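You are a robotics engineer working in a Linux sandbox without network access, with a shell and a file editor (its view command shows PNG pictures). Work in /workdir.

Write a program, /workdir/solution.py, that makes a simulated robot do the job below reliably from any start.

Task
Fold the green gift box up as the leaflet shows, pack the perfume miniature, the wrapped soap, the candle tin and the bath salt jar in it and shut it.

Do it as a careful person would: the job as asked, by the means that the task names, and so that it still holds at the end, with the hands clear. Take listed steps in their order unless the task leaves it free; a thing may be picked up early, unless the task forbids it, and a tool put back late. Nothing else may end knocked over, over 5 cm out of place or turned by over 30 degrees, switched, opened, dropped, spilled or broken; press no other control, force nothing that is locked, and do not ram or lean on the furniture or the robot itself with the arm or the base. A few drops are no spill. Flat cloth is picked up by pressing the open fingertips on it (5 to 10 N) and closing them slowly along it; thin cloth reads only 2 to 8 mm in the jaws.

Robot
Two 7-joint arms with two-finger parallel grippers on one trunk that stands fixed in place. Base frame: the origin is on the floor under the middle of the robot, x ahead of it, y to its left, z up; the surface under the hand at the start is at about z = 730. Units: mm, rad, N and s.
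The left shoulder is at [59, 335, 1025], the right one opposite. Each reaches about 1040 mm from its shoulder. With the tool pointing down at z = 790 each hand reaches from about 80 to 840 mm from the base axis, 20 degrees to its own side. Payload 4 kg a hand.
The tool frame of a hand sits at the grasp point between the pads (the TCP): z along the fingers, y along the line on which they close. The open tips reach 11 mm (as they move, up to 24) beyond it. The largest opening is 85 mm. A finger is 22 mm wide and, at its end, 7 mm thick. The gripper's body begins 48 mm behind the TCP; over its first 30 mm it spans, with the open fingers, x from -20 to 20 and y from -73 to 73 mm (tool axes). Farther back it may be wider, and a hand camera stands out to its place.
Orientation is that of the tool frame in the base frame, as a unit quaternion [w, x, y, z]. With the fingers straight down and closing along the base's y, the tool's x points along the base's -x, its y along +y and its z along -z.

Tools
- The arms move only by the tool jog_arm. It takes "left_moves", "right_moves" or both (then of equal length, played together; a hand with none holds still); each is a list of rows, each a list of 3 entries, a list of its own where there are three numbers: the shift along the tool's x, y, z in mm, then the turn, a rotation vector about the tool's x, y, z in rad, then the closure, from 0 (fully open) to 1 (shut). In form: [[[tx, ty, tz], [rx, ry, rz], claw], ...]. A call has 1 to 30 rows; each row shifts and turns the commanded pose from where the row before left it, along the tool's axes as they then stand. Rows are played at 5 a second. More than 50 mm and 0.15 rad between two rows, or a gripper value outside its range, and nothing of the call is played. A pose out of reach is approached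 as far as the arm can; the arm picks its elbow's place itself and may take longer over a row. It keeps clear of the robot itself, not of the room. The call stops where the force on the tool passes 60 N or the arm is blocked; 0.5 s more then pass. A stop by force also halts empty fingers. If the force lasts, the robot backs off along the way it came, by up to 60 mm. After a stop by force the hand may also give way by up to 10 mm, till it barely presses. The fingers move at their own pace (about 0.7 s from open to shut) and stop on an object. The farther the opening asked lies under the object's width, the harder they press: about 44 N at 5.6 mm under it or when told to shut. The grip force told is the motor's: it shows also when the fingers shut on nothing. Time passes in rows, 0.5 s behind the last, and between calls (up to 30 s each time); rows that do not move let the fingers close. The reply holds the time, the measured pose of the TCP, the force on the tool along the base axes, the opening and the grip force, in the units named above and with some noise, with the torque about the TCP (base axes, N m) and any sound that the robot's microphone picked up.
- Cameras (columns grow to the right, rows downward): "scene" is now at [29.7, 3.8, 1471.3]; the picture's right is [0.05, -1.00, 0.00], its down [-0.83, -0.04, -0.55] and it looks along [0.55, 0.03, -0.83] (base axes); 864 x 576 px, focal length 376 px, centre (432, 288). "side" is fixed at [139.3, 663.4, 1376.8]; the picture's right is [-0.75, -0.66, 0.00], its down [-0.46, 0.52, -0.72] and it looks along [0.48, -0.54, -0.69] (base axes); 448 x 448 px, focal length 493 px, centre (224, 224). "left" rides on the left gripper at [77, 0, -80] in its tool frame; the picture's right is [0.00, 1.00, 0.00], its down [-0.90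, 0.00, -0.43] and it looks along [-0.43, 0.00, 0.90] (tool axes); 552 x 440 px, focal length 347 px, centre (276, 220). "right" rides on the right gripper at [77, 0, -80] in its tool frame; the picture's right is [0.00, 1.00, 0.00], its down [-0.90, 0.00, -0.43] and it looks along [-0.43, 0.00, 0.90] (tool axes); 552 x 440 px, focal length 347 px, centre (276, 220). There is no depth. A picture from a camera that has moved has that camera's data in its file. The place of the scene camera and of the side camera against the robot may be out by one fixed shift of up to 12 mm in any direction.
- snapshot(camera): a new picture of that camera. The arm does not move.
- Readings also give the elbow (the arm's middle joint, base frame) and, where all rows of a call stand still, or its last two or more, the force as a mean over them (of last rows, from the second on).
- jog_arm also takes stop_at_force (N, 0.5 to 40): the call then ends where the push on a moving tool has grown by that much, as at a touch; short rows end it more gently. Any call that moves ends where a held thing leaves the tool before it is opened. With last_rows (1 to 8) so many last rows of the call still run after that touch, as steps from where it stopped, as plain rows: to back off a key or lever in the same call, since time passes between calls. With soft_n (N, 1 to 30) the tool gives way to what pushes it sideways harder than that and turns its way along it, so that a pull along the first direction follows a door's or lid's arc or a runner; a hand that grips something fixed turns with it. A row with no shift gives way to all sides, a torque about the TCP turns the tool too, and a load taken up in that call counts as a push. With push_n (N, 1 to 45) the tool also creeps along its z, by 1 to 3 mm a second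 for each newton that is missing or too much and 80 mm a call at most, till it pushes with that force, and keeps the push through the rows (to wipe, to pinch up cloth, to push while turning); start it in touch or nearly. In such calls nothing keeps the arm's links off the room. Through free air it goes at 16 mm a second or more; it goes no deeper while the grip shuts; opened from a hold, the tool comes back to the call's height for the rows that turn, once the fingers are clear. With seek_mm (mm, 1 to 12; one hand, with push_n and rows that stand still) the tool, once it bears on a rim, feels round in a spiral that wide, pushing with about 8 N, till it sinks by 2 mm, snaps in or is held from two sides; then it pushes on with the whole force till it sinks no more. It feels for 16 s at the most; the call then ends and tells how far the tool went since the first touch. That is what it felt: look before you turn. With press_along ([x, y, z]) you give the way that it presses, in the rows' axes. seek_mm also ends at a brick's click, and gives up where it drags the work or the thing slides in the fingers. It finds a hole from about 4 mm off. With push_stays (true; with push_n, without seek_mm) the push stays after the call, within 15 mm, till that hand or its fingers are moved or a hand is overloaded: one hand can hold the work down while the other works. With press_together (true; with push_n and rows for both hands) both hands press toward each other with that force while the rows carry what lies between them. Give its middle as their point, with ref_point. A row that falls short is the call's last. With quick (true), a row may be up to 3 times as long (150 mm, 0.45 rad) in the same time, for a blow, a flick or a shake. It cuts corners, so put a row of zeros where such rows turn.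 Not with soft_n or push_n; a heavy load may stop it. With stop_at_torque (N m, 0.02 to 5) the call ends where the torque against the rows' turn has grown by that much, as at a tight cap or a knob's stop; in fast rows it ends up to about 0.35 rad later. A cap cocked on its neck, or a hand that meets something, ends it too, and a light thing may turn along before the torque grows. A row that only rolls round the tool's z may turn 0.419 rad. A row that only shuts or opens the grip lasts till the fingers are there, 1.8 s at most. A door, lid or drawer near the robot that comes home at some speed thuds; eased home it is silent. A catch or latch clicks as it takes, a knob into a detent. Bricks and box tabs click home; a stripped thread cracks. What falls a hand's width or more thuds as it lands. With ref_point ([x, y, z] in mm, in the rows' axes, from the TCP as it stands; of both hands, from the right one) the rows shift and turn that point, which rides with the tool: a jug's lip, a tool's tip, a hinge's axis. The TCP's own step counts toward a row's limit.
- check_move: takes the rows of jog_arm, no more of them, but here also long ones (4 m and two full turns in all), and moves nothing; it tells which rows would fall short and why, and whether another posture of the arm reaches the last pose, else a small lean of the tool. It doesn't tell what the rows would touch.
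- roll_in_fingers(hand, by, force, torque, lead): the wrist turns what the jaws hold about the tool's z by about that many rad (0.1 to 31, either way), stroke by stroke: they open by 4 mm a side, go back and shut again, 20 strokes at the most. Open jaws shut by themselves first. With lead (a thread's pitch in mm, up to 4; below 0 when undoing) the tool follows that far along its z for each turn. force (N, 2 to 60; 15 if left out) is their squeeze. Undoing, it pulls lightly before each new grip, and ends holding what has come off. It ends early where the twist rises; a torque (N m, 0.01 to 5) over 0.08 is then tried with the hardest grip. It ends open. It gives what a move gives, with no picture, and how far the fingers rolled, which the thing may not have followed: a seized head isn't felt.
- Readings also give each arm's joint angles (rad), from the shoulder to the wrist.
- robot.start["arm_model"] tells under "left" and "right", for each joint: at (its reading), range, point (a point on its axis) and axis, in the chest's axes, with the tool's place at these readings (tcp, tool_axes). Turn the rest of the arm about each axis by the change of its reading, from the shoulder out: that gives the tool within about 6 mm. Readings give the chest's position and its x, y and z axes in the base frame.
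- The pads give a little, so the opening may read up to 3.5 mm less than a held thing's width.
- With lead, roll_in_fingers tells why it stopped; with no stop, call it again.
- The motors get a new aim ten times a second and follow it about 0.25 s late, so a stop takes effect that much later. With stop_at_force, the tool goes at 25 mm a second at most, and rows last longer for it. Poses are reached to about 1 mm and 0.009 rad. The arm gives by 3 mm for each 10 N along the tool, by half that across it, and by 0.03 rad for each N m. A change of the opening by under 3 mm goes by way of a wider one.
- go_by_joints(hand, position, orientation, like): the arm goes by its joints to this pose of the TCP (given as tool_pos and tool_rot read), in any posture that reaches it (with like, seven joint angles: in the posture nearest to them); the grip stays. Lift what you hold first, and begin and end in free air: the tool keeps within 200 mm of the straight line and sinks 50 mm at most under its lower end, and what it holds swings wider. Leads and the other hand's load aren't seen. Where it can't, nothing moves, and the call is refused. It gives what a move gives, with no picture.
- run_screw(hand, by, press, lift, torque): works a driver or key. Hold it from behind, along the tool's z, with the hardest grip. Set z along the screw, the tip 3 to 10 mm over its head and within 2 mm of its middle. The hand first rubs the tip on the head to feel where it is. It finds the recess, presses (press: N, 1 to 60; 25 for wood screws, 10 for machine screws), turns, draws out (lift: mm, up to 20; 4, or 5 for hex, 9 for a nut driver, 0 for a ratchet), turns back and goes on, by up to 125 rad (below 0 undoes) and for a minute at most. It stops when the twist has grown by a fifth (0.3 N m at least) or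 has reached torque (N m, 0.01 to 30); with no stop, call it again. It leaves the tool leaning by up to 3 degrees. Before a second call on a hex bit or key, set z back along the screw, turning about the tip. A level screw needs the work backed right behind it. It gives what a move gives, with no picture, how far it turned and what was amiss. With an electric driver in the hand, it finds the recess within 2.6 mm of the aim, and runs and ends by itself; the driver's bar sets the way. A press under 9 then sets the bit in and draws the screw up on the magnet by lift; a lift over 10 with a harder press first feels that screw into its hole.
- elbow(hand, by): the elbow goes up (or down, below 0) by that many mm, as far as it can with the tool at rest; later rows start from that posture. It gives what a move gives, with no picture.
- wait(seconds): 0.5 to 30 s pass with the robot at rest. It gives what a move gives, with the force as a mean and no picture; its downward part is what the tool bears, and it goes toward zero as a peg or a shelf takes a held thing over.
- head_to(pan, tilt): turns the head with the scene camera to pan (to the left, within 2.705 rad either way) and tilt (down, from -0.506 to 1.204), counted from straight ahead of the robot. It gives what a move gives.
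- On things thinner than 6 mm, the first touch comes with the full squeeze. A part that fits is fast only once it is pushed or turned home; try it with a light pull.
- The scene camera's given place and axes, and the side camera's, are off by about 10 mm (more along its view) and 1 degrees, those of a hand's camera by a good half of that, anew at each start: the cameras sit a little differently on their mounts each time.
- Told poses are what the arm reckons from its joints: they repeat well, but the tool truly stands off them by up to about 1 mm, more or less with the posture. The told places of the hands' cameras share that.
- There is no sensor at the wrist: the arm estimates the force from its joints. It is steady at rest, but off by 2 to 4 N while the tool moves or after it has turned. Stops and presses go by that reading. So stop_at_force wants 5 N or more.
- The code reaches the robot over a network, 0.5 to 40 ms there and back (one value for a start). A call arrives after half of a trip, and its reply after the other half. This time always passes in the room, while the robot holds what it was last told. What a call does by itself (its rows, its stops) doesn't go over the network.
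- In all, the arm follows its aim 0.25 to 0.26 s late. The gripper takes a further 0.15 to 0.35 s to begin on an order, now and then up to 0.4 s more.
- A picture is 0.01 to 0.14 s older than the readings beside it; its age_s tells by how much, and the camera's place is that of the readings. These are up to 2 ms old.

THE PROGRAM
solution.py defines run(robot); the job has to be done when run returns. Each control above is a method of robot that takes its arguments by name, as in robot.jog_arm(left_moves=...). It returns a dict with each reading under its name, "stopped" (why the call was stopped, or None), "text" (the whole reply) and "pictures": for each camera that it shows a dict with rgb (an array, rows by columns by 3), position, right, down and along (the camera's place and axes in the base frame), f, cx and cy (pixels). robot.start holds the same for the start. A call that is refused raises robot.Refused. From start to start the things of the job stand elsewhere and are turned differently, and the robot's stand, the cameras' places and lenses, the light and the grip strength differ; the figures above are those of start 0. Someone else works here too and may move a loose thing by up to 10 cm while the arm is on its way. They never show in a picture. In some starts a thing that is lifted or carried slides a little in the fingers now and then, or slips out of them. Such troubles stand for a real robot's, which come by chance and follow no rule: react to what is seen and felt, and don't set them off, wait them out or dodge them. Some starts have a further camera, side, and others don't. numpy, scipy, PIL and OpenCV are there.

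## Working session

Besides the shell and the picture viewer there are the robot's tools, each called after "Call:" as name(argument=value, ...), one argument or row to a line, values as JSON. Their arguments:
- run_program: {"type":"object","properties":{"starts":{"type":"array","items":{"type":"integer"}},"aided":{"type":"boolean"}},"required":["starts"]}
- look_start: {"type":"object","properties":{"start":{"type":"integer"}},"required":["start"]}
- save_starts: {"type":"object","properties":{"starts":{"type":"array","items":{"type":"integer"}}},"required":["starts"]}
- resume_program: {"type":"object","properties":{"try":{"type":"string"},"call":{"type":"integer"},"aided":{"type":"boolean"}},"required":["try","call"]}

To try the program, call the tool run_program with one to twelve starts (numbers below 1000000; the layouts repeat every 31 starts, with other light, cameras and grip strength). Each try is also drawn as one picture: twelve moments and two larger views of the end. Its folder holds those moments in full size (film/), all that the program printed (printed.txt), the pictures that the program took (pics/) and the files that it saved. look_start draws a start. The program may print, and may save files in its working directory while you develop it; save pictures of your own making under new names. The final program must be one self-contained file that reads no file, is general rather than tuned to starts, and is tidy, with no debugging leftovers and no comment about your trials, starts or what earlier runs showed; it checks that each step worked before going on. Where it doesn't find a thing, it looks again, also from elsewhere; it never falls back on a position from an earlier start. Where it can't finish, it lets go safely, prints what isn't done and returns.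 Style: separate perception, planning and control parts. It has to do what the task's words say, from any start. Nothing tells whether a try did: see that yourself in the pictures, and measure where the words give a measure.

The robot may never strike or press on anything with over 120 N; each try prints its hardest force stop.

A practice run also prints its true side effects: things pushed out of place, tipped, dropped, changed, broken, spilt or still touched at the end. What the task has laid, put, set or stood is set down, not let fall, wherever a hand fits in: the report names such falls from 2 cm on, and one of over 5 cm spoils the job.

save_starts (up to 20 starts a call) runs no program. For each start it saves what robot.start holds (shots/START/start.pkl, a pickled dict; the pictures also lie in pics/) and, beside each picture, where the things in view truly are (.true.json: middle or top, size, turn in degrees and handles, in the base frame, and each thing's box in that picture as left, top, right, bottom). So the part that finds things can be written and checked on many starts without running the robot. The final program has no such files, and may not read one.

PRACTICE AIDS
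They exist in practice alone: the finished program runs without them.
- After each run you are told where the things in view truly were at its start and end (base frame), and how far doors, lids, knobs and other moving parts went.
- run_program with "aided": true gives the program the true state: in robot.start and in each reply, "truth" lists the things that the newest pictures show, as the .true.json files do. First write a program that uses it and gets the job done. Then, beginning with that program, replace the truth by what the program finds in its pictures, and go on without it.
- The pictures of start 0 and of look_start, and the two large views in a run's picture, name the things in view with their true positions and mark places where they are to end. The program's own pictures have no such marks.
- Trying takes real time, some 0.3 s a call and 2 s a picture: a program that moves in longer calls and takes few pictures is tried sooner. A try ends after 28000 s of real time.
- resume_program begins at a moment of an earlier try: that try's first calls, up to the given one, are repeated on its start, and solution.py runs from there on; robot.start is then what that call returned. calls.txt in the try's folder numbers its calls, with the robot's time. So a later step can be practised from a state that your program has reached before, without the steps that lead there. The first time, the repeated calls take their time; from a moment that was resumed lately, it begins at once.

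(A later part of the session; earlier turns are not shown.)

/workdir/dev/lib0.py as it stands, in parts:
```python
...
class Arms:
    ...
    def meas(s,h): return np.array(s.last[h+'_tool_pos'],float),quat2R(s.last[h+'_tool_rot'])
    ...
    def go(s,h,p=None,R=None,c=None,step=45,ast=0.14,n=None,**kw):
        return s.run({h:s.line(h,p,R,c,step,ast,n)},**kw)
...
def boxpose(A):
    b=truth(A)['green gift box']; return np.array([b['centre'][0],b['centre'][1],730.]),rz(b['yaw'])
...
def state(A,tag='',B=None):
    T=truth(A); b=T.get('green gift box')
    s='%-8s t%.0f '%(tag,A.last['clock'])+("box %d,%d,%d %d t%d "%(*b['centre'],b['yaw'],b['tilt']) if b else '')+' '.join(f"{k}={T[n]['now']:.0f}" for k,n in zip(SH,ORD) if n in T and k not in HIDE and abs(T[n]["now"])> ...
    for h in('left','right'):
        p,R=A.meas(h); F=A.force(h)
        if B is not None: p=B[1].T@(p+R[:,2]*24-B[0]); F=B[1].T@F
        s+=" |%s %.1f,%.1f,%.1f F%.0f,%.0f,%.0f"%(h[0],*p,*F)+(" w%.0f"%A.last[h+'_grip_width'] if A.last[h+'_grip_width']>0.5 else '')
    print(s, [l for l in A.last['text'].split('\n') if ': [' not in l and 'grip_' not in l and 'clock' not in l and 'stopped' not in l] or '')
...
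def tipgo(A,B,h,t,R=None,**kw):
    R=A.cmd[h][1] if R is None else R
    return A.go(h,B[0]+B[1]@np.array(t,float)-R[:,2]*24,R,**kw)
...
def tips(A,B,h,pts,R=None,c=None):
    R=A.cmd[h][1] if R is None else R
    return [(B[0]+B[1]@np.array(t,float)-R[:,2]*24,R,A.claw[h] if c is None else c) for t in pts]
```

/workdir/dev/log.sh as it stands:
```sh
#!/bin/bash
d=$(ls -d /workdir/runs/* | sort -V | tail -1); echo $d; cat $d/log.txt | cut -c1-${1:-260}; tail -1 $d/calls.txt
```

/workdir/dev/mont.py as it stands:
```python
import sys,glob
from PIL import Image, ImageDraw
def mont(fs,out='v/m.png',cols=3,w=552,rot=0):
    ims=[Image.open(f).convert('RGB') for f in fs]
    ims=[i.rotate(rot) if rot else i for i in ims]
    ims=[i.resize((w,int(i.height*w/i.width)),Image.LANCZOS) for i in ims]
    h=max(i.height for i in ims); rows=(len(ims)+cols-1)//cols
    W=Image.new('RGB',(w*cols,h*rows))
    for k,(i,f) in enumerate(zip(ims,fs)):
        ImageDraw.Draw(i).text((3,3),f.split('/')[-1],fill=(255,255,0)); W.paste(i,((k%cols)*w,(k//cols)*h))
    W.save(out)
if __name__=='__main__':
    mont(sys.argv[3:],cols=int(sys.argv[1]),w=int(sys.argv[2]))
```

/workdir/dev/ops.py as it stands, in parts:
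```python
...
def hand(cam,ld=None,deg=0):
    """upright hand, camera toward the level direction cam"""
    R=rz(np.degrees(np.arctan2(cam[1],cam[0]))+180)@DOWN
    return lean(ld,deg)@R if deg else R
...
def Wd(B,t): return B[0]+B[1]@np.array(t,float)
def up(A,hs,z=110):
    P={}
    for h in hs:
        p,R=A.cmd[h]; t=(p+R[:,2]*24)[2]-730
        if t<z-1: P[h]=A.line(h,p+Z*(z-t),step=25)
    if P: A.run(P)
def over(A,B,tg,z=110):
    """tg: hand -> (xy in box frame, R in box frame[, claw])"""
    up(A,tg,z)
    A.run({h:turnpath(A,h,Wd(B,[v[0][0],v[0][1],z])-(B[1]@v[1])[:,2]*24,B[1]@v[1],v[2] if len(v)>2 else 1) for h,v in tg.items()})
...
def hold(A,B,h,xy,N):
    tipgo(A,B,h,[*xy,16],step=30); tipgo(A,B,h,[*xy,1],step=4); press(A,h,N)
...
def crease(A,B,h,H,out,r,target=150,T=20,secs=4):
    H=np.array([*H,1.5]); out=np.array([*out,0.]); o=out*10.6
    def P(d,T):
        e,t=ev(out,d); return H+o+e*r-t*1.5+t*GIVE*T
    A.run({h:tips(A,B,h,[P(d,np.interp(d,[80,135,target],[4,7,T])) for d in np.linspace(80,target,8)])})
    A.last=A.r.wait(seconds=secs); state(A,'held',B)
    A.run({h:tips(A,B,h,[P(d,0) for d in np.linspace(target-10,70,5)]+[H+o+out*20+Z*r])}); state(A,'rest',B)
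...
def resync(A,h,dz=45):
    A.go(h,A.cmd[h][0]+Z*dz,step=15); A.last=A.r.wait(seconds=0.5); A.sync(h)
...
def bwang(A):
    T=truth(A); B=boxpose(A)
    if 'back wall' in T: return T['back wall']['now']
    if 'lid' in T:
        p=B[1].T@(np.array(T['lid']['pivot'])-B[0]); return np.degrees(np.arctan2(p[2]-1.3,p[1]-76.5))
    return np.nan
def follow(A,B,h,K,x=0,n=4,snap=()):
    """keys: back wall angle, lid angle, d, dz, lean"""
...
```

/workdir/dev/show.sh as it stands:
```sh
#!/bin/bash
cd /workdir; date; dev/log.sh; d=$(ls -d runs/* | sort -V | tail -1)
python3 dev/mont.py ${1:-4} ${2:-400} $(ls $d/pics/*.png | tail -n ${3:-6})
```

Call:
resume_program(
  try="runs/027_start22",
  call=227,
  aided=true,
)

```text
start 22: the program ran to its end; ended at 449 s after 45 calls; force stops 0; side effects: none; picture: runs/034_start22/film.png
truly, at the start (base frame, mm): green gift box middle [383.0, 244.0, 731.0], turned -58.0 degrees; perfume miniature middle [448.0, -196.0, 749.0], turned 75.0 degrees; green gift box inside top [384.0, 245.0, 733.0], turned -58.0 degrees; wrapped soap middle [470.0, -114.0, 749.0], turned 79.0 degrees; candle tin middle [544.0, -222.0, 750.0], turned 75.0 degrees; bath salt jar middle [566.0, -141.0, 751.0], turned 75.0 degrees; goods board middle [505.0, -168.0, 734.0], turned 75.0 degrees; green gift box lid middle [541.0, 342.0, 731.0], turned to 0.0 degrees (shut 90.0, open 0.0); green gift box right lid wing middle [599.0, 254.0, 731.0], turned to 0.0 degrees (shut 90.0, open 0.0); green gift box back wall middle [464.0, 295.0, 731.0], turned to -0.0 degrees (shut 90.0, open 0.0); green gift box right back ear middle [525.0, 196.0, 731.0], turned to 0.0 degrees (shut 90.0, open 0.0); green gift box lid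 flap middle [614.0, 388.0, 731.0], turned to 0.0 degrees (shut 90.0, open 0.0); green gift box left lid wing middle [487.0, 434.0, 731.0], turned to 0.0 degrees (shut 90.0, open 0.0); green gift box left back ear middle [403.0, 392.0, 731.0], turned to 0.0 degrees (shut 90.0, open 0.0); green gift box right side middle [444.0, 146.0, 731.0], turned to 0.0 degrees (shut 90.0, open 0.0); gift box leaflet middle [848.0, 229.0, 863.0], turned -90.0 degrees
truly, at the end (base frame, mm): green gift box middle [396.0, 165.0, 731.0], turned -75.0 degrees; perfume miniature middle [448.0, -196.0, 749.0], turned 75.0 degrees; green gift box inside top [398.0, 165.0, 733.0], turned -75.0 degrees; wrapped soap middle [470.0, -114.0, 749.0], turned 79.0 degrees; candle tin middle [544.0, -222.0, 750.0], turned 75.0 degrees; bath salt jar middle [566.0, -141.0, 751.0], turned 75.0 degrees; green gift box wall top middle [325.0, 146.0, 770.0], turned to 76.6 degrees (shut 90.0, open 0.0); green gift box front wall middle [322.0, 145.0, 751.0], turned to 89.4 degrees (shut 90.0, open 0.0); green gift box inner wall middle [329.0, 147.0, 752.0], turned to 102.0 degrees (shut 90.0, open 0.0); green gift box back wall middle [482.0, 187.0, 747.0], turned to 52.0 degrees (shut 90.0, open 0.0); green gift box lid middle [474.0, 185.0, 830.0], turned to 54.0 degrees (shut 90.0, open 0.0); green gift box right back ear middle [488.0, 110.0, 751.0], turned to 84.9 degrees (shut 90.0, open 0.0); green gift box left back ear middle [450.0, 256.0, 751.0], turned to 84.9 degrees (shut 90.0, open 0.0); green gift box right side middle [421.0, 70.0, 751.0], turned to 87.9 degrees (shut 90.0, open 0.0); green gift box right lid wing middle [483.0, 92.0, 829.0], turned to 88.3 degrees (shut 90.0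, open 0.0); green gift box left lid wing middle [437.0, 270.0, 829.0], turned to 88.3 degrees (shut 90.0, open 0.0)
truly, parts that move: green gift box lid turns from 90 (shut) to 0 (open) degrees: 0 at the start, 0 to 96.7 on the way, 54 at the end; green gift box right lid wing turns from 90 (shut) to 0 (open) degrees: 0 at the start, 0 to 91.2 on the way, 88.3 at the end; green gift box back wall turns from 90 (shut) to 0 (open) degrees: -0 at the start, -0 to 90.6 on the way, 52 at the end; green gift box right back ear turns from 90 (shut) to 0 (open) degrees: 0 at the start, 0 to 84.9 on the way, 84.9 at the end; green gift box lid flap turns from 90 (shut) to 0 (open) degrees: 0 at the start, 0 to 92.7 on the way, 89.5 at the end; green gift box left lid wing turns from 90 (shut) to 0 (open) degrees: 0 at the start, 0 to 89.8 on the way, 88.3 at the end; green gift box left back ear turns from 90 (shut) to 0 (open) degrees: 0 at the start, 0 to 102.9 on the way, 84.9 at the end; green gift box right side turns from 90 (shut) to 0 (open) degrees: 0 at the start, 0 to 88.9 on the way, 87.9 at the end
```

```bash
cd /workdir; dev/show.sh 4 340 4
```

```text
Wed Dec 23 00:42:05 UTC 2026
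/workdir/runs/034_start22
hold     t389 box 402,170,731 -76 t0 Lbe=78 Rbe=75 Fl=90 |l -1.0,284.1,111.4 F-2,2,2 |r 9.5,-19.7,8.1 F1,-1,43 
4/12/138 a=7 t395 box 402,170,731 -76 t0 Rbe=75 Lid=10 Lw=90 Rw=91 Fl=93 |l 0.4,264.2,44.1 F-1,10,2 |r 9.5,-19.8,8.1 F2,-2,42 
6/30/139 a=10 t396 box 402,170,731 -76 t0 Rbe=75 Lid=24 Lw=90 Rw=91 Fl=93 |l -0.1,243.1,89.4 F-1,9,4 |r 9.4,-19.8,8.1 F1,-1,41 
6/50/140 a=6 t398 box 402,170,731 -76 t0 Rbe=75 Lid=50 Lw=90 Fl=90 |l -0.4,206.7,123.2 F-4,6,4 |r 9.3,-20.0,8.1 F0,-2,42 
0/17/143 a=-0 t402 box 402,171,731 -76 t0 Rbe=75 Lid=17 Lw=90 Rw=91 Fl=90 |l 0.9,263.9,22.5 F-2,5,2 |r 9.3,-19.9,8.1 F0,-1,41 
8/38/143 a=7 t404 box 402,171,731 -76 t0 Rbe=75 Lid=38 Lw=90 Rw=91 Fl=90 |l 1.0,225.0,85.9 F-2,2,1 |r 9.2,-19.8,8.1 F0,-1,41 
10/62/121 a=13 t405 box 402,171,731 -76 t0 Rbe=75 Lid=58 Lw=90 Rw=91 Fl=90 |l 0.5,163.4,119.7 F-1,2,-1 |r 9.2,-19.8,8.1 F1,-1,42 
8/88/110 a=12 t407 box 402,171,731 -76 t0 Rbe=75 Lid=85 Lw=90 Rw=91 Fl=90 |l 0.7,114.8,113.4 F-3,3,0 |r 9.2,-19.8,8.1 F1,-1,42 
3/95/60 a=7 t408 box 402,171,731 -76 t0 Rbe=75 Lid=90 Lw=90 Rw=91 Fl=90 |l 1.1,119.1,60.4 F-2,1,3 |r 9.1,-19.8,8.1 F1,-1,42 
0/98/15 a=2 t409 box 402,171,731 -76 t0 Lbe=78 Rbe=75 Lid=94 Lw=90 Rw=91 |l 0.8,125.3,14.4 F-2,5,4 |r 9.1,-19.8,8.1 F2,-1,43 
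in a=0   t411 box 402,171,731 -76 t0 Lbe=78 Rbe=75 Lid=97 Lw=90 Rw=91 |l 1.0,125.7,5.3 F-1,12,5 |r 9.1,-19.8,8.1 F2,-1,43 
16 a=18  t412 box 402,171,731 -76 t0 Lbe=78 Lid=90 Lw=90 Rw=90 |l 1.0,122.6,16.9 F-1,14,-0 |r 9.1,-20.1,8.1 F2,-2,42 
40 a=25  t413 box 402,171,731 -76 t0 Lbe=79 Lid=86 Lw=90 Rw=89 |l 0.1,118.1,27.1 F-2,19,1 |r 9.0,-20.2,8.1 F3,-2,43 
64 a=46  t415 box 402,171,731 -76 t0 Lbe=103 Lid=76 Lw=88 Rw=88 |l -0.2,106.2,39.6 F-4,17,7 |r 9.0,-20.4,8.0 F2,-2,43 
off a=19 t417 box 402,171,731 -76 t0 Lid=53 Lw=88 Rw=88 Fl=90 |l 0.9,175.6,18.4 F-3,0,1 |r 9.0,-20.4,8.1 F2,-2,43 
stop     t422 box 399,165,731 -76 t0 Lbe=78 Lid=52 Lw=88 Rw=88 Fl=90 |l -3.4,180.1,18.0 F-3,-0,0 |r 9.5,-91.1,17.8 F0,1,1 
re a=21  t424 box 391,164,733 -76 t1 Lbe=78 Lid=75 Lw=88 Rw=88 Fl=90 |l -0.3,113.5,10.9 F-3,9,1 |r 8.8,-95.8,17.5 F-0,-7,1 
p1 a=23  t425 box 384,163,736 -76 t3 Lbe=78 Lid=72 Lw=88 Rw=88 Fl=90 |l -0.2,105.8,18.5 F-3,19,2 |r 7.3,-102.2,17.5 F2,-15,4 
p2 a=28  t426 box 379,162,737 -76 t4 Lbe=79 Lid=67 Lw=88 Rw=88 Fl=90 |l -0.6,98.8,24.7 F-4,27,3 |r 6.3,-107.4,17.1 F1,-23,6 
p3 a=91  t427 box 389,164,732 -76 t0 Lbe=90 Lid=56 Lw=88 Rw=88 Fl=90 |l 0.2,78.2,21.1 F-3,9,1 |r 8.7,-96.5,17.3 F-1,-8,2 
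held a=91 t433 box 389,164,732 -76 t0 Lbe=90 Lid=56 Lw=88 Rw=88 Fl=90 |l 0.4,78.1,20.9 F-2,8,0 |r 8.6,-96.6,17.3 F-1,-9,1 
held a=91 t438 box 389,164,732 -76 t0 Lbe=90 Lid=56 Lw=88 Rw=88 Fl=90 |l 0.4,78.0,20.9 F-2,9,0 |r 8.6,-96.6,17.3 F-1,-9,1 
held a=91 t444 box 389,164,732 -76 t0 Lbe=90 Lid=56 Lw=88 Rw=88 Fl=90 |l 0.5,78.0,20.9 F-2,9,0 |r 8.6,-96.6,17.3 F-1,-9,1 
off a=52 t445 box 396,165,731 -75 t0 Lbe=85 Lid=54 Lw=88 Rw=88 |l 0.4,135.5,19.9 F-2,0,1 |r 9.4,-90.6,18.0 F-2,2,0 
rest a=52 t449 box 396,165,731 -75 t0 Lbe=85 Lid=54 Lw=88 Rw=88 |l 0.4,135.4,20.1 F-2,1,1 |r 9.2,-90.6,18.0 F-2,1,-0 
272 448.8 s snapshot
```

View /workdir/v/m.png

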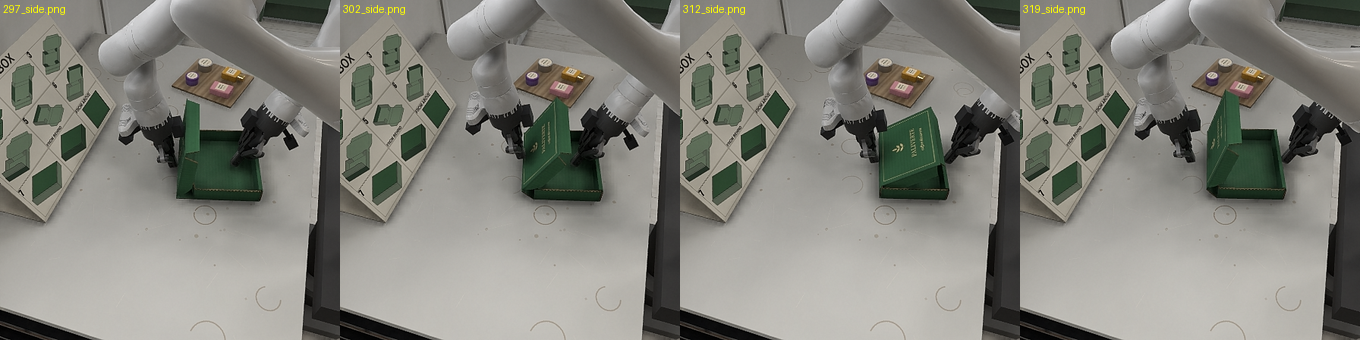

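```bash
cd /workdir; cat > dev/e20.py <<'E'
def run(robot):
    HIDE.update(['Ls','Rs','Lfe','Rfe','FW','IW','BW'])
    A=Arms(robot); A.claw={'left':1,'right':1}
    robot.snapshot(camera='side'); A.last=robot.wait(seconds=0.5); B=boxpose(A); h='left'
    tipgo(A,B,'right',[10,-100,12]); tipgo(A,B,'right',[10,-88,12],step=4)
    follow(A,B,h,[(30,54,20,0,16),(45,54,40,0,10),(62,56,40,0,5),(80,60,40,0,0),(86,66,60,0,0),(84,72,100,0,0),(82,82,125,0,0),(82,90,125,0,0),(88,91,128,0,0),(92,91,132,-3,0)],x=-15,snap=(4,6,7))
    A.go(h,A.cmd[h][0]-Z*8,step=3); state(A,'press a=%.0f'%bwang(A),B)
    A.go(h,A.cmd[h][0]-B[1][:,1]*5,step=3); state(A,'fwd a=%.0f'%bwang(A),B)
    A.last=robot.wait(seconds=3); state(A,'held a=%.0f'%bwang(A),B); robot.snapshot(camera='side')
    for _ in range(3): A.go(h,A.cmd[h][0]+Z*10,step=3); state(A,'off a=%.0f'%bwang(A),B)
    A.go(h,A.cmd[h][0]+Z*90,step=10); state(A,'off a=%.0f'%bwang(A),B)
    for _ in range(2): A.last=robot.wait(seconds=3); state(A,'wait a=%.0f'%bwang(A),B)
    robot.snapshot(camera='side'); robot.snapshot(camera='left')
E
cat dev/lib0.py dev/ops.py dev/e20.py > solution.py
```

```text
(no output)
```

Call:
resume_program(
  try="runs/034_start22",
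  call=272,
  aided=true,
)

```text
start 22: the program ran to its end; ended at 484 s after 28 calls; force stops 0; side effects: none; picture: runs/035_start22/film.png
truly, at the start (base frame, mm): green gift box middle [383.0, 244.0, 731.0], turned -58.0 degrees; perfume miniature middle [448.0, -196.0, 749.0], turned 75.0 degrees; green gift box inside top [384.0, 245.0, 733.0], turned -58.0 degrees; wrapped soap middle [470.0, -114.0, 749.0], turned 79.0 degrees; candle tin middle [544.0, -222.0, 750.0], turned 75.0 degrees; bath salt jar middle [566.0, -141.0, 751.0], turned 75.0 degrees; goods board middle [505.0, -168.0, 734.0], turned 75.0 degrees; green gift box lid middle [541.0, 342.0, 731.0], turned to 0.0 degrees (shut 90.0, open 0.0); green gift box right lid wing middle [599.0, 254.0, 731.0], turned to 0.0 degrees (shut 90.0, open 0.0); green gift box back wall middle [464.0, 295.0, 731.0], turned to -0.0 degrees (shut 90.0, open 0.0); green gift box right back ear middle [525.0, 196.0, 731.0], turned to 0.0 degrees (shut 90.0, open 0.0); green gift box lid flap middle [614.0, 388.0, 731.0], turned to 0.0 degrees (shut 90.0, open 0.0); green gift box left lid wing middle [487.0, 434.0, 731.0], turned to 0.0 degrees (shut 90.0, open 0.0); green gift box left back ear middle [403.0, 392.0, 731.0], turned to 0.0 degrees (shut 90.0, open 0.0); green gift box right side middle [444.0, 146.0, 731.0], turned to 0.0 degrees (shut 90.0, open 0.0); gift box leaflet middle [848.0, 229.0, 863.0], turned -90.0 degrees
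truly, at the end (base frame, mm): green gift box middle [395.0, 167.0, 731.0], turned -72.0 degrees; perfume miniature middle [448.0, -196.0, 749.0], turned 75.0 degrees; green gift box inside top [397.0, 167.0, 733.0], turned -72.0 degrees; wrapped soap middle [470.0, -114.0, 749.0], turned 79.0 degrees; candle tin middle [544.0, -222.0, 750.0], turned 75.0 degrees; bath salt jar middle [566.0, -141.0, 751.0], turned 75.0 degrees; green gift box front wall middle [322.0, 143.0, 751.0], turned to 89.4 degrees (shut 90.0, open 0.0); green gift box wall top middle [325.0, 144.0, 770.0], turned to 76.6 degrees (shut 90.0, open 0.0); green gift box inner wall middle [329.0, 145.0, 752.0], turned to 102.0 degrees (shut 90.0, open 0.0); green gift box lid flap middle [444.0, 182.0, 896.0], turned to 89.3 degrees (shut 90.0, open 0.0); green gift box right side middle [425.0, 75.0, 751.0], turned to 89.5 degrees (shut 90.0, open 0.0); green gift box left side middle [366.0, 259.0, 751.0], turned to 89.5 degrees (shut 90.0, open 0.0); green gift box lid middle [474.0, 192.0, 831.0], turned to 53.1 degrees (shut 90.0, open 0.0); green gift box left lid wing middle [432.0, 276.0, 830.0], turned to 88.3 degrees (shut 90.0, open 0.0); green gift box right lid wing middle [489.0, 99.0, 829.0], turned to 87.7 degrees (shut 90.0, open 0.0); green gift box right back ear middle [489.0, 118.0, 751.0], turned to 86.0 degrees (shut 90.0, open 0.0)
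truly, parts that move: green gift box lid turns from 90 (shut) to 0 (open) degrees: 0 at the start, 0 to 96.7 on the way, 53.1 at the end; green gift box right lid wing turns from 90 (shut) to 0 (open) degrees: 0 at the start, 0 to 91.2 on the way, 87.7 at the end; green gift box back wall turns from 90 (shut) to 0 (open) degrees: -0 at the start, -0 to 91 on the way, 51.1 at the end; green gift box right back ear turns from 90 (shut) to 0 (open) degrees: 0 at the start, 0 to 102.6 on the way, 86 at the end; green gift box lid flap turns from 90 (shut) to 0 (open) degrees: 0 at the start, 0 to 92.7 on the way, 89.3 at the end; green gift box left lid wing turns from 90 (shut) to 0 (open) degrees: 0 at the start, 0 to 89.8 on the way, 88.3 at the end; green gift box left back ear turns from 90 (shut) to 0 (open) degrees: 0 at the start, 0 to 102.9 on the way, 86 at the end; green gift box right side turns from 90 (shut) to 0 (open) degrees: 0 at the start, 0 to 89.5 on the way, 89.5 at the end
```

```bash
cd /workdir; dev/show.sh 3 400 6
```

```text
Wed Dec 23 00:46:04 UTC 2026
/workdir/runs/035_start22
45/54/40 a=52 t453 box 396,165,731 -75 t0 Lbe=85 WT=77 Lid=54 Lw=88 Rw=88 Fl=90 |l -14.6,108.6,66.6 F-2,2,1 |r 9.9,-87.8,12.0 F-0,1,-1 
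62/56/40 a=61 t455 box 395,165,731 -75 t0 Lbe=86 WT=77 Lid=57 Lw=88 Rw=88 Fl=90 |l -14.2,87.6,70.3 F-2,2,2 |r 9.9,-88.0,12.0 F-1,0,-1 
80/60/40 a=76 t456 box 395,165,732 -74 t0 Lbe=88 WT=77 Lid=64 Lw=88 Rw=88 Fl=90 |l -14.3,64.0,66.4 F-2,4,0 |r 9.9,-88.1,12.0 F-1,-0,1 
86/66/60 a=82 t457 box 395,165,731 -74 t0 Lbe=89 WT=77 Lid=70 Lw=88 Rw=88 Fl=90 |l -14.7,37.4,69.4 F-2,3,1 |r 9.9,-87.9,12.1 F-1,0,1 
84/72/100 a=83 t459 box 395,166,731 -73 t0 Lbe=89 WT=77 Lid=73 Lw=88 Rw=88 Fl=90 |l -14.4,0.3,81.1 F-2,0,0 |r 9.9,-87.9,12.0 F-1,-0,0 
82/82/125 a=85 t460 box 395,166,731 -73 t0 WT=77 Lid=79 Lw=88 Rw=88 Fl=90 |l -14.7,-27.3,75.8 F-3,2,2 |r 9.9,-87.9,12.0 F-1,-1,0 
82/90/125 a=86 t461 box 395,166,731 -73 t0 WT=77 Lid=86 Lw=88 Rw=88 Fl=90 |l -14.1,-31.1,58.4 F-2,2,0 |r 9.9,-87.9,12.0 F-1,-1,0 
88/91/128 a=89 t463 box 394,166,731 -72 t0 WT=77 Lid=90 Lw=88 Rw=88 Fl=90 |l -14.5,-39.5,43.7 F-2,3,2 |r 9.8,-88.0,12.0 F-0,-0,0 
92/91/132 a=91 t464 box 394,166,731 -72 t0 WT=77 Lid=92 Lw=88 Rw=88 Fl=90 |l -13.9,-42.7,35.4 F-3,5,14 |r 9.8,-88.0,12.0 F1,1,0 
press a=91 t465 box 394,166,731 -72 t0 WT=77 Lid=92 Lw=88 Rw=88 Fl=90 |l -13.9,-42.6,35.0 F-5,3,32 |r 9.9,-88.1,12.1 F0,-0,0 
fwd a=91 t466 box 394,166,731 -72 t0 WT=77 Lid=92 Lw=88 Rw=88 Fl=90 |l -13.8,-42.8,35.0 F-6,10,30 |r 9.8,-88.1,12.1 F0,0,0 
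held a=91 t470 box 394,166,731 -72 t0 WT=77 Lid=92 Lw=88 Rw=88 Fl=89 |l -13.7,-43.2,35.0 F-6,11,30 |r 10.0,-88.3,12.1 F0,-1,-1 
off a=91 t471 box 394,166,731 -72 t0 WT=77 Lid=92 Lw=88 Rw=88 Fl=89 |l -13.4,-48.8,35.5 F-3,6,8 |r 10.0,-88.4,12.1 F-0,-1,-1 
off a=88 t472 box 395,167,731 -72 t0 WT=77 Lid=91 Lw=88 Rw=88 Fl=89 |l -14.2,-50.9,43.1 F-1,1,1 |r 9.9,-88.0,12.3 F0,0,-1 
off a=87 t474 box 395,167,731 -72 t0 WT=77 Lid=88 Lw=88 Rw=88 Fl=89 |l -14.5,-51.8,53.2 F-3,2,0 |r 9.9,-88.0,12.2 F0,-0,-0 
off a=51 t477 box 395,167,731 -72 t0 WT=77 Lid=53 Lw=88 Rw=88 Fl=89 |l -14.0,-51.6,143.0 F-0,1,-0 |r 9.9,-88.0,12.2 F0,0,0 
wait a=51 t480 box 395,167,731 -72 t0 WT=77 Lid=53 Lw=88 Rw=88 Fl=89 |l -14.1,-51.9,142.6 F-1,2,0 |r 9.9,-88.0,12.2 F0,-0,0 
wait a=51 t484 box 395,167,731 -72 t0 WT=77 Lid=53 Lw=88 Rw=88 Fl=89 |l -14.1,-51.9,142.6 F-1,2,-0 |r 9.9,-88.0,12.2 F-0,-1,0 
300 483.8 s snapshot
```

View /workdir/v/m.png

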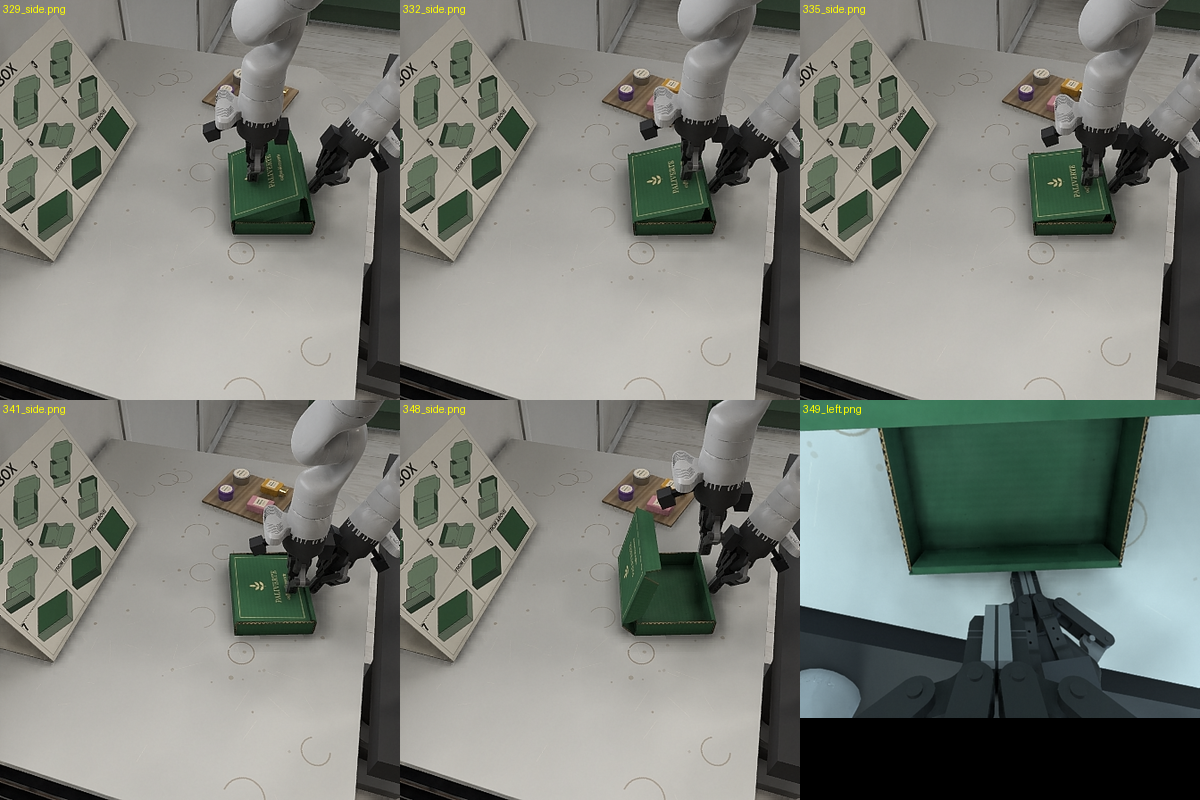

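```bash
cd /workdir; sed -n '185,228p' runs/027_start22/calls.txt | cut -c1-70 | paste - - - ; cat runs/027_start22/log.txt | cut -c1-170 | tail -32; cat dev/e10.py | head -40
```

```text
185 298.6 s jog_arm	186 300.1 s jog_arm	187 301.4 s jog_arm
188 302.7 s jog_arm	189 303.9 s jog_arm	190 304.8 s jog_arm
191 306.1 s jog_arm	192 307.3 s jog_arm	193 308.0 s jog_arm
194 309.3 s jog_arm	195 310.2 s jog_arm	196 313.6 s jog_arm
197 314.9 s jog_arm	198 315.8 s jog_arm	199 318.0 s jog_arm
200 320.1 s jog_arm	201 322.6 s wait	202 324.4 s jog_arm
203 326.1 s jog_arm	204 332.6 s jog_arm	205 334.9 s jog_arm
206 336.5 s jog_arm	207 337.9 s jog_arm	208 339.4 s jog_arm
209 340.3 s jog_arm	210 341.2 s jog_arm	211 342.7 s jog_arm
212 344.6 s jog_arm	213 345.3 s jog_arm	214 346.9 s jog_arm
215 347.6 s jog_arm	216 350.9 s jog_arm	217 352.3 s jog_arm
218 353.2 s jog_arm	219 355.3 s jog_arm	220 357.4 s jog_arm
221 360.0 s wait	222 362.5 s jog_arm	223 364.9 s jog_arm
224 371.5 s jog_arm	225 373.6 s jog_arm	226 373.6 s snapshot
227 373.7 s snapshot		
top      t263 box 408,170,731 -77 t0  |l -18.6,39.0,6.6 F-3,-5,47 |r 0.0,-71.7,41.1 F5,-3,22 ['heard: click, click']
table    t278 box 408,171,732 -77 t0 Fl=1 |l -5.4,196.1,7.4 F2,-1,36 |r 139.3,196.5,0.4 F-1,2,1 
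in 8     t280 box 408,171,732 -77 t0 Fl=1 |l -5.4,196.1,7.4 F2,-2,35 |r 132.3,196.7,1.5 F8,-0,3 
in 13    t280 box 408,171,732 -76 t0 Fl=1 |l -6.7,196.6,7.4 F-1,-1,35 |r 130.8,197.7,1.7 F13,-1,4 
in 15    t281 box 408,171,732 -76 t0 Fl=1 |l -7.0,196.7,7.4 F-3,-1,36 |r 130.5,198.0,1.7 F15,-2,4 
L 27.874074601529564 give 15.666644404293631
arc      t285 box 408,172,732 -76 t0 Rw=64 Fl=1 |l -7.9,196.7,7.2 F-4,-1,35 |r 112.5,197.7,28.3 F9,-1,7 
off      t286 box 408,172,732 -76 t0 Rw=30 Fl=1 |l -7.9,196.7,7.3 F-4,-2,35 |r 136.7,195.9,25.1 F-1,2,-1 
80       t289 box 408,172,732 -76 t0 Rw=85 Fl=1 |l -3.5,196.5,7.3 F-4,-1,36 |r 107.8,198.0,22.5 F3,3,1 
held     t294 box 408,172,732 -76 t0 Rw=164 Fl=1 |l -3.5,196.5,7.3 F-4,-2,36 |r 82.9,197.4,9.1 F1,2,3 
rest     t296 box 408,172,732 -76 t0 Rw=91 Fl=1 |l -3.5,196.5,7.3 F-4,-2,36 |r 122.1,195.6,22.7 F-1,2,-1 
table    t307 box 408,175,732 -76 t0 Rw=91 Fl=1 |l -140.4,195.8,0.0 F-2,1,2 |r 5.2,199.2,7.7 F1,-3,34 
in 10    t309 box 408,175,732 -76 t0 Rw=91 Fl=1 |l -132.0,195.9,2.5 F-11,-0,4 |r 5.1,199.2,7.6 F1,-3,33 
in 15    t310 box 408,175,732 -76 t0 Rw=91 Fl=1 |l -131.9,195.9,2.5 F-17,2,4 |r 5.1,199.2,7.6 F1,-4,33 
L 29.258606407182263 give 13.773916097176711
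arc      t314 box 408,175,732 -76 t0 Lw=64 Rw=91 Fl=1 |l -113.9,195.8,28.6 F-10,-1,7 |r 5.3,199.3,7.6 F1,-3,33 
off      t315 box 408,175,732 -76 t0 Lw=29 Rw=91 Fl=1 |l -137.6,195.5,25.2 F-3,-0,0 |r 5.3,199.3,7.6 F2,-3,33 
80       t318 box 408,175,732 -76 t0 Lw=81 Rw=91 Fl=1 |l -107.9,196.3,22.3 F-9,1,4 |r 5.3,199.3,7.6 F2,-2,34 
held     t323 box 408,175,732 -76 t0 Lw=162 Rw=91 Fl=1 |l -82.1,196.3,9.4 F-4,-0,3 |r 5.4,199.3,7.6 F2,-3,34 
rest     t324 box 409,175,732 -76 t0 Lw=90 Rw=91 Fl=1 |l -123.2,195.6,23.5 F-1,0,0 |r 5.3,199.4,7.7 F2,-3,33 
table    t345 box 406,174,732 -76 t0 Lw=90 Rw=91 Fl=1 |l 0.1,306.3,0.1 F-2,0,3 |r -3.9,171.4,7.5 F4,-4,34 
in 15    t347 box 406,174,732 -76 t0 Lw=90 Rw=91 Fl=7 |l -0.9,297.9,5.9 F-0,18,2 |r -3.9,171.4,7.5 F4,-5,35 
in 17    t348 box 406,174,732 -76 t0 Lw=90 Rw=91 Fl=7 |l -0.9,297.7,6.1 F-0,20,2 |r -3.9,171.4,7.5 F4,-5,34 
L 29.420755004172484 give 12.133399212487646
arc      t351 box 406,174,732 -76 t0 Lw=90 Rw=91 Fl=20 |l -0.2,272.6,26.4 F-2,1,1 |r -4.1,171.3,7.5 F3,-4,34 
off      t352 box 406,174,732 -76 t0 Lw=90 Rw=91 Fl=20 |l -0.0,303.1,24.7 F-1,1,1 |r -4.0,171.4,7.5 F4,-5,34 
80       t355 box 406,174,732 -76 t0 Lw=90 Rw=91 Fl=83 |l -0.6,273.4,23.8 F-2,6,4 |r -4.0,171.3,7.5 F5,-4,35 
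held     t360 box 406,174,732 -76 t0 Lw=90 Rw=91 Fl=162 |l -0.9,247.7,9.7 F-2,4,5 |r -4.2,171.4,7.6 F5,-5,35 
rest     t362 box 406,174,732 -76 t0 Lw=90 Rw=91 Fl=90 |l 0.1,288.6,24.0 F-1,-1,2 |r -4.1,171.5,7.6 F4,-4,35 
end      t374 box 402,170,732 -76 t0 Lw=90 Fl=90 |l -1.0,284.3,111.0 F-2,1,1 |r -0.4,-82.5,109.2 F-2,1,-1 
def run(robot):
    A=Arms(robot); A.claw={'left':1,'right':1}
    A.last=robot.wait(seconds=0.5); B=boxpose(A)
    crease(A,B,'right',(96.5,0),(1,0),27)
    p,R=A.cmd['left']; A.go('left',p+Z*45); A.last=robot.wait(seconds=0.5); A.sync('left')
    over(A,B,{'left':((-130,0),hand([-1,0])),'right':((5,0),hand([1,0],[1,0],28))})
    hold(A,B,'right',(5,0),30); B=boxpose(A)
    tipgo(A,B,'left',[-130,0,28],step=25)
    crease(A,B,'left',(-96.5,0),(-1,0),27)
    over(A,B,{'left':((-145,65),hand([-1,0])),'right':((40,0),hand([1,0],[1,0],20))})
    hold(A,B,'right',(40,0),20); fold_ear(A,boxpose(A),'left',-1,1,z=10)
    over(A,B,{'right':((145,65),hand([1,0])),'left':((-40,40),hand([-1,0],[-1,0],25))})
    hold(A,B,'left',(-40,40),20); fold_ear(A,boxpose(A),'right',1,1,z=10)
    over(A,B,{'right':((145,-65),hand([1,0]))},z=55); fold_ear(A,boxpose(A),'right',1,-1,z=10)
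    over(A,B,{'right':((-145,-65),hand([1,0])),'left':((-10,170),hand([-1,0],[-1,0.5],15))})
    hold(A,B,'left',(-10,170),20); fold_ear(A,boxpose(A),'right',-1,-1,z=10)
    over(A,B,{'left':((-20,50),hand([-0.5,1],[-0.5,1],25)),'right':((0,-175),hand([0,1]))})
    hold(A,B,'left',(-20,50),30); state(A,'ready',B)
    robot.snapshot(camera='side')
```

```bash
cd /workdir; cat >> dev/ops.py <<'E'
def unhold(A,h,z=60):
    A.go(h,A.meas(h)[0]+Z*2,step=8); up(A,[h],z)
def ear2(A,B,h,sx,sy,start=-65,target=160,r=27,z=10,F=5,secs=4):
    H=np.array([96.5*sx,73.3*sy,z]); R=B[1].T@A.cmd[h][1]
    def P(d,F=2):
        a=np.radians(d); e=np.array([-sx*np.sin(a),sy*np.cos(a),0]); n=np.array([sx*np.cos(a),sy*np.sin(a),0])
        C=np.array([R[:,0]*a*i+R[:,1]*b*j for a,b in((11,6.5),(7.5,12.5)) for i in(1,-1) for j in(1,-1)])
        return H+e*r+n*(1.5+(C@n).max()-GIVE*F)+Z*np.interp(d,[20,110],[0,6])
    tipgo(A,B,h,P(start,0),step=20)
    A.run({h:tips(A,B,h,[P(d,np.interp(d,[140,target],[2,F])) for d in np.linspace(start,target,int((target-start)/12)+1)])})
    A.last=A.r.wait(seconds=secs); state(A,'ear',B)
    A.run({h:tips(A,B,h,[P(d,0) for d in np.linspace(target-15,70,6)])}); state(A,'rest',B)
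def cornerf(A,B,h,pts,tag,x=0):
    R=A.cmd[h][1]; A.run({h:[(Wd(B,[x,q[0],q[1]])-R@[-10.6,0,24],R,1) for q in pts]}); state(A,'%s a=%.0f'%(tag,bwang(A)),B)
E
cat > dev/e21.py <<'E'
def run(robot):
    HIDE.update(['Ls','Rs','Lfe','Rfe','FW','IW','BW','Lw','Rw'])
    A=Arms(robot); A.claw={'left':1,'right':1}
    robot.snapshot(camera='side'); A.last=robot.wait(seconds=0.5); B=boxpose(A); h='left'
    H3=np.array([0,257.7,1.5]); o3=np.array([0,1.,0]); L=30; r=21
    tipgo(A,B,h,H3+o3*(L+15.6)+Z*5,step=12)
    A.run({h:tips(A,B,h,[H3+o3*(10.6+L*np.cos(np.radians(d))-GIVE*6)+Z*(5+(r-5)*(d-25)/65) for d in np.linspace(25,80,8)])})
    crease(A,B,h,(0,257.7),(0,1),r,target=100,T=6,secs=1)
    resync(A,'right'); B=boxpose(A)
    over(A,B,{'left':((-70,98),hand([-1,0])),'right':((20,-10),hand([1,0],[1,-0.5],28))})
    hold(A,B,'right',(20,-10),25); ear2(A,boxpose(A),'left',-1,1,start=55); unhold(A,'right')
    over(A,B,{'right':((70,98),hand([1,0])),'left':((-20,-10),hand([-1,0],[-1,0],28))})
    hold(A,B,'left',(-20,-10),25); ear2(A,boxpose(A),'right',1,1,start=55); unhold(A,'left'); B=boxpose(A)
    over(A,B,{'left':((0,285),hand([0,1])),'right':((10,-20),hand([0,-1],[0.3,-0.9],30))})
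    hold(A,B,'right',(10,-20),35); state(A,'hold',B)
    B=boxpose(A)
    tipgo(A,B,h,[0,285,8],step=25); tipgo(A,B,h,[0,285,-1],step=4)
    tipgo(A,B,h,[0,259.2+10.6-7,-1],step=4)
    follow(A,B,h,[(0,0,138,0,0),(4,12,138,0,0),(10,26,139,0,0),(16,40,140,0,0)])
    tipgo(A,B,h,[0,270,100],step=15); tipgo(A,B,h,[0,285,18],step=25); state(A,'off a=%.0f'%bwang(A),B)
    follow(A,B,h,[(0,14,155,-22,0),(0,15,143,-22,0),(20,22,143,-22,0),(48,42,120,0,0),(70,52,115,0,0)],snap=(4,))
    follow(A,B,h,[(70,52,115,0,0),(45,40,118,0,0),(20,22,150,-25,0)])
    unhold(A,'right'); B=boxpose(A); state(A,'stage1 a=%.0f'%bwang(A),B); robot.snapshot(camera='side')
    tipgo(A,B,'right',[10,-105,60]); tipgo(A,B,'right',[10,-100,12],step=15); tipgo(A,B,'right',[10,-88,12],step=4); state(A,'stop',B)
    follow(A,B,h,[(20,22,150,-25,0),(32,26,143,-24,0),(50,42,118,0,0),(68,55,95,0,0),(82,62,75,0,0),(86,72,72,0,0),(86,80,70,0,0)],snap=(6,))
    B=boxpose(A)
    cornerf(A,B,'right',[(-92,25),(-100,45),(-100,64)],'up')
    cornerf(A,B,'right',[(-90,64),(-80,63),(-72,61),(-67,59),(-63,57)],'tuck'); robot.snapshot(camera='side')
    follow(A,B,h,[(86,80,70,0,0),(86,88,70,0,0)])
    cornerf(A,B,'right',[(-70,57),(-85,57),(-110,60)],'out'); robot.snapshot(camera='side')
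    follow(A,B,h,[(86,88,70,0,0),(90,90,80,-2,0),(92,90,100,-8,0)])
    A.last=robot.wait(seconds=5); state(A,'held a=%.0f'%bwang(A),B)
    A.go(h,A.meas(h)[0]+Z*1,step=3); state(A,'off a=%.0f'%bwang(A),B)
    for _ in range(2): A.go(h,A.cmd[h][0]+Z*10,step=3); state(A,'off a=%.0f'%bwang(A),B)
    A.go(h,A.cmd[h][0]+Z*90,step=10); state(A,'off a=%.0f'%bwang(A),B)
    for _ in range(2): A.last=robot.wait(seconds=5); state(A,'wait a=%.0f'%bwang(A),B)
    robot.snapshot(camera='side'); robot.snapshot(camera='left')
E
cat dev/lib0.py dev/ops.py dev/e21.py > solution.py
```

```text
(no output)
```

Call:
resume_program(
  try="runs/027_start22",
  call=217,
  aided=true,
)

```text
start 22: the program ran to its end; ended at 497 s after 89 calls; force stops 0; side effects: none; picture: runs/036_start22/film.png
truly, at the start (base frame, mm): green gift box middle [383.0, 244.0, 731.0], turned -58.0 degrees; perfume miniature middle [448.0, -196.0, 749.0], turned 75.0 degrees; green gift box inside top [384.0, 245.0, 733.0], turned -58.0 degrees; wrapped soap middle [470.0, -114.0, 749.0], turned 79.0 degrees; candle tin middle [544.0, -222.0, 750.0], turned 75.0 degrees; bath salt jar middle [566.0, -141.0, 751.0], turned 75.0 degrees; goods board middle [505.0, -168.0, 734.0], turned 75.0 degrees; green gift box lid middle [541.0, 342.0, 731.0], turned to 0.0 degrees (shut 90.0, open 0.0); green gift box right lid wing middle [599.0, 254.0, 731.0], turned to 0.0 degrees (shut 90.0, open 0.0); green gift box back wall middle [464.0, 295.0, 731.0], turned to -0.0 degrees (shut 90.0, open 0.0); green gift box right back ear middle [525.0, 196.0, 731.0], turned to 0.0 degrees (shut 90.0, open 0.0); green gift box lid flap middle [614.0, 388.0, 731.0], turned to 0.0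 degrees (shut 90.0, open 0.0); green gift box left lid wing middle [487.0, 434.0, 731.0], turned to 0.0 degrees (shut 90.0, open 0.0); green gift box left back ear middle [403.0, 392.0, 731.0], turned to 0.0 degrees (shut 90.0, open 0.0); green gift box right side middle [444.0, 146.0, 731.0], turned to 0.0 degrees (shut 90.0, open 0.0); gift box leaflet middle [848.0, 229.0, 863.0], turned -90.0 degrees
truly, at the end (base frame, mm): green gift box middle [402.0, 171.0, 731.0], turned -76.0 degrees; perfume miniature middle [448.0, -196.0, 749.0], turned 75.0 degrees; green gift box inside top [404.0, 171.0, 733.0], turned -76.0 degrees; wrapped soap middle [470.0, -114.0, 749.0], turned 79.0 degrees; candle tin middle [544.0, -222.0, 750.0], turned 75.0 degrees; bath salt jar middle [566.0, -141.0, 751.0], turned 75.0 degrees; green gift box wall top middle [331.0, 154.0, 770.0], turned to 87.7 degrees (shut 90.0, open 0.0); green gift box front wall middle [327.0, 153.0, 751.0], turned to 89.2 degrees (shut 90.0, open 0.0); green gift box inner wall middle [334.0, 155.0, 751.0], turned to 91.2 degrees (shut 90.0, open 0.0); green gift box right side middle [425.0, 77.0, 751.0], turned to 88.9 degrees (shut 90.0, open 0.0); green gift box left side middle [379.0, 265.0, 751.0], turned to 88.9 degrees (shut 90.0, open 0.0); green gift box left back ear middle [453.0, 261.0, 751.0], turned to 96.8 degrees (shut 90.0, open 0.0); green gift box right back ear middle [489.0, 115.0, 751.0], turned to 94.1 degrees (shut 90.0, open 0.0); green gift box back wall middle [495.0, 194.0, 732.0], turned to 0.0 degrees (shut 90.0, open 0.0); green gift box lid middle [583.0, 215.0, 732.0], turned to -0.0 degrees (shut 90.0, open 0.0); green gift box left lid wing middle [564.0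, 305.0, 746.0], turned to 89.7 degrees (shut 90.0, open 0.0)
truly, parts that move: green gift box lid turns from 90 (shut) to 0 (open) degrees: 0 at the start, -0.2 to 0.2 on the way, -0 at the end; green gift box right lid wing turns from 90 (shut) to 0 (open) degrees: 0 at the start, 0 to 164.1 on the way, 91.1 at the end; green gift box back wall turns from 90 (shut) to 0 (open) degrees: -0 at the start, -0.2 to 0.4 on the way, 0 at the end; green gift box right back ear turns from 90 (shut) to 0 (open) degrees: 0 at the start, 0 to 161.7 on the way, 94.1 at the end; green gift box lid flap turns from 90 (shut) to 0 (open) degrees: 0 at the start, 0 to 97.3 on the way, 17.3 at the end; green gift box left lid wing turns from 90 (shut) to 0 (open) degrees: 0 at the start, 0 to 161.8 on the way, 89.7 at the end; green gift box left back ear turns from 90 (shut) to 0 (open) degrees: 0 at the start, 0 to 167.8 on the way, 96.8 at the end; green gift box right side turns from 90 (shut) to 0 (open) degrees: 0 at the start, 0 to 89 on the way, 88.9 at the end
```

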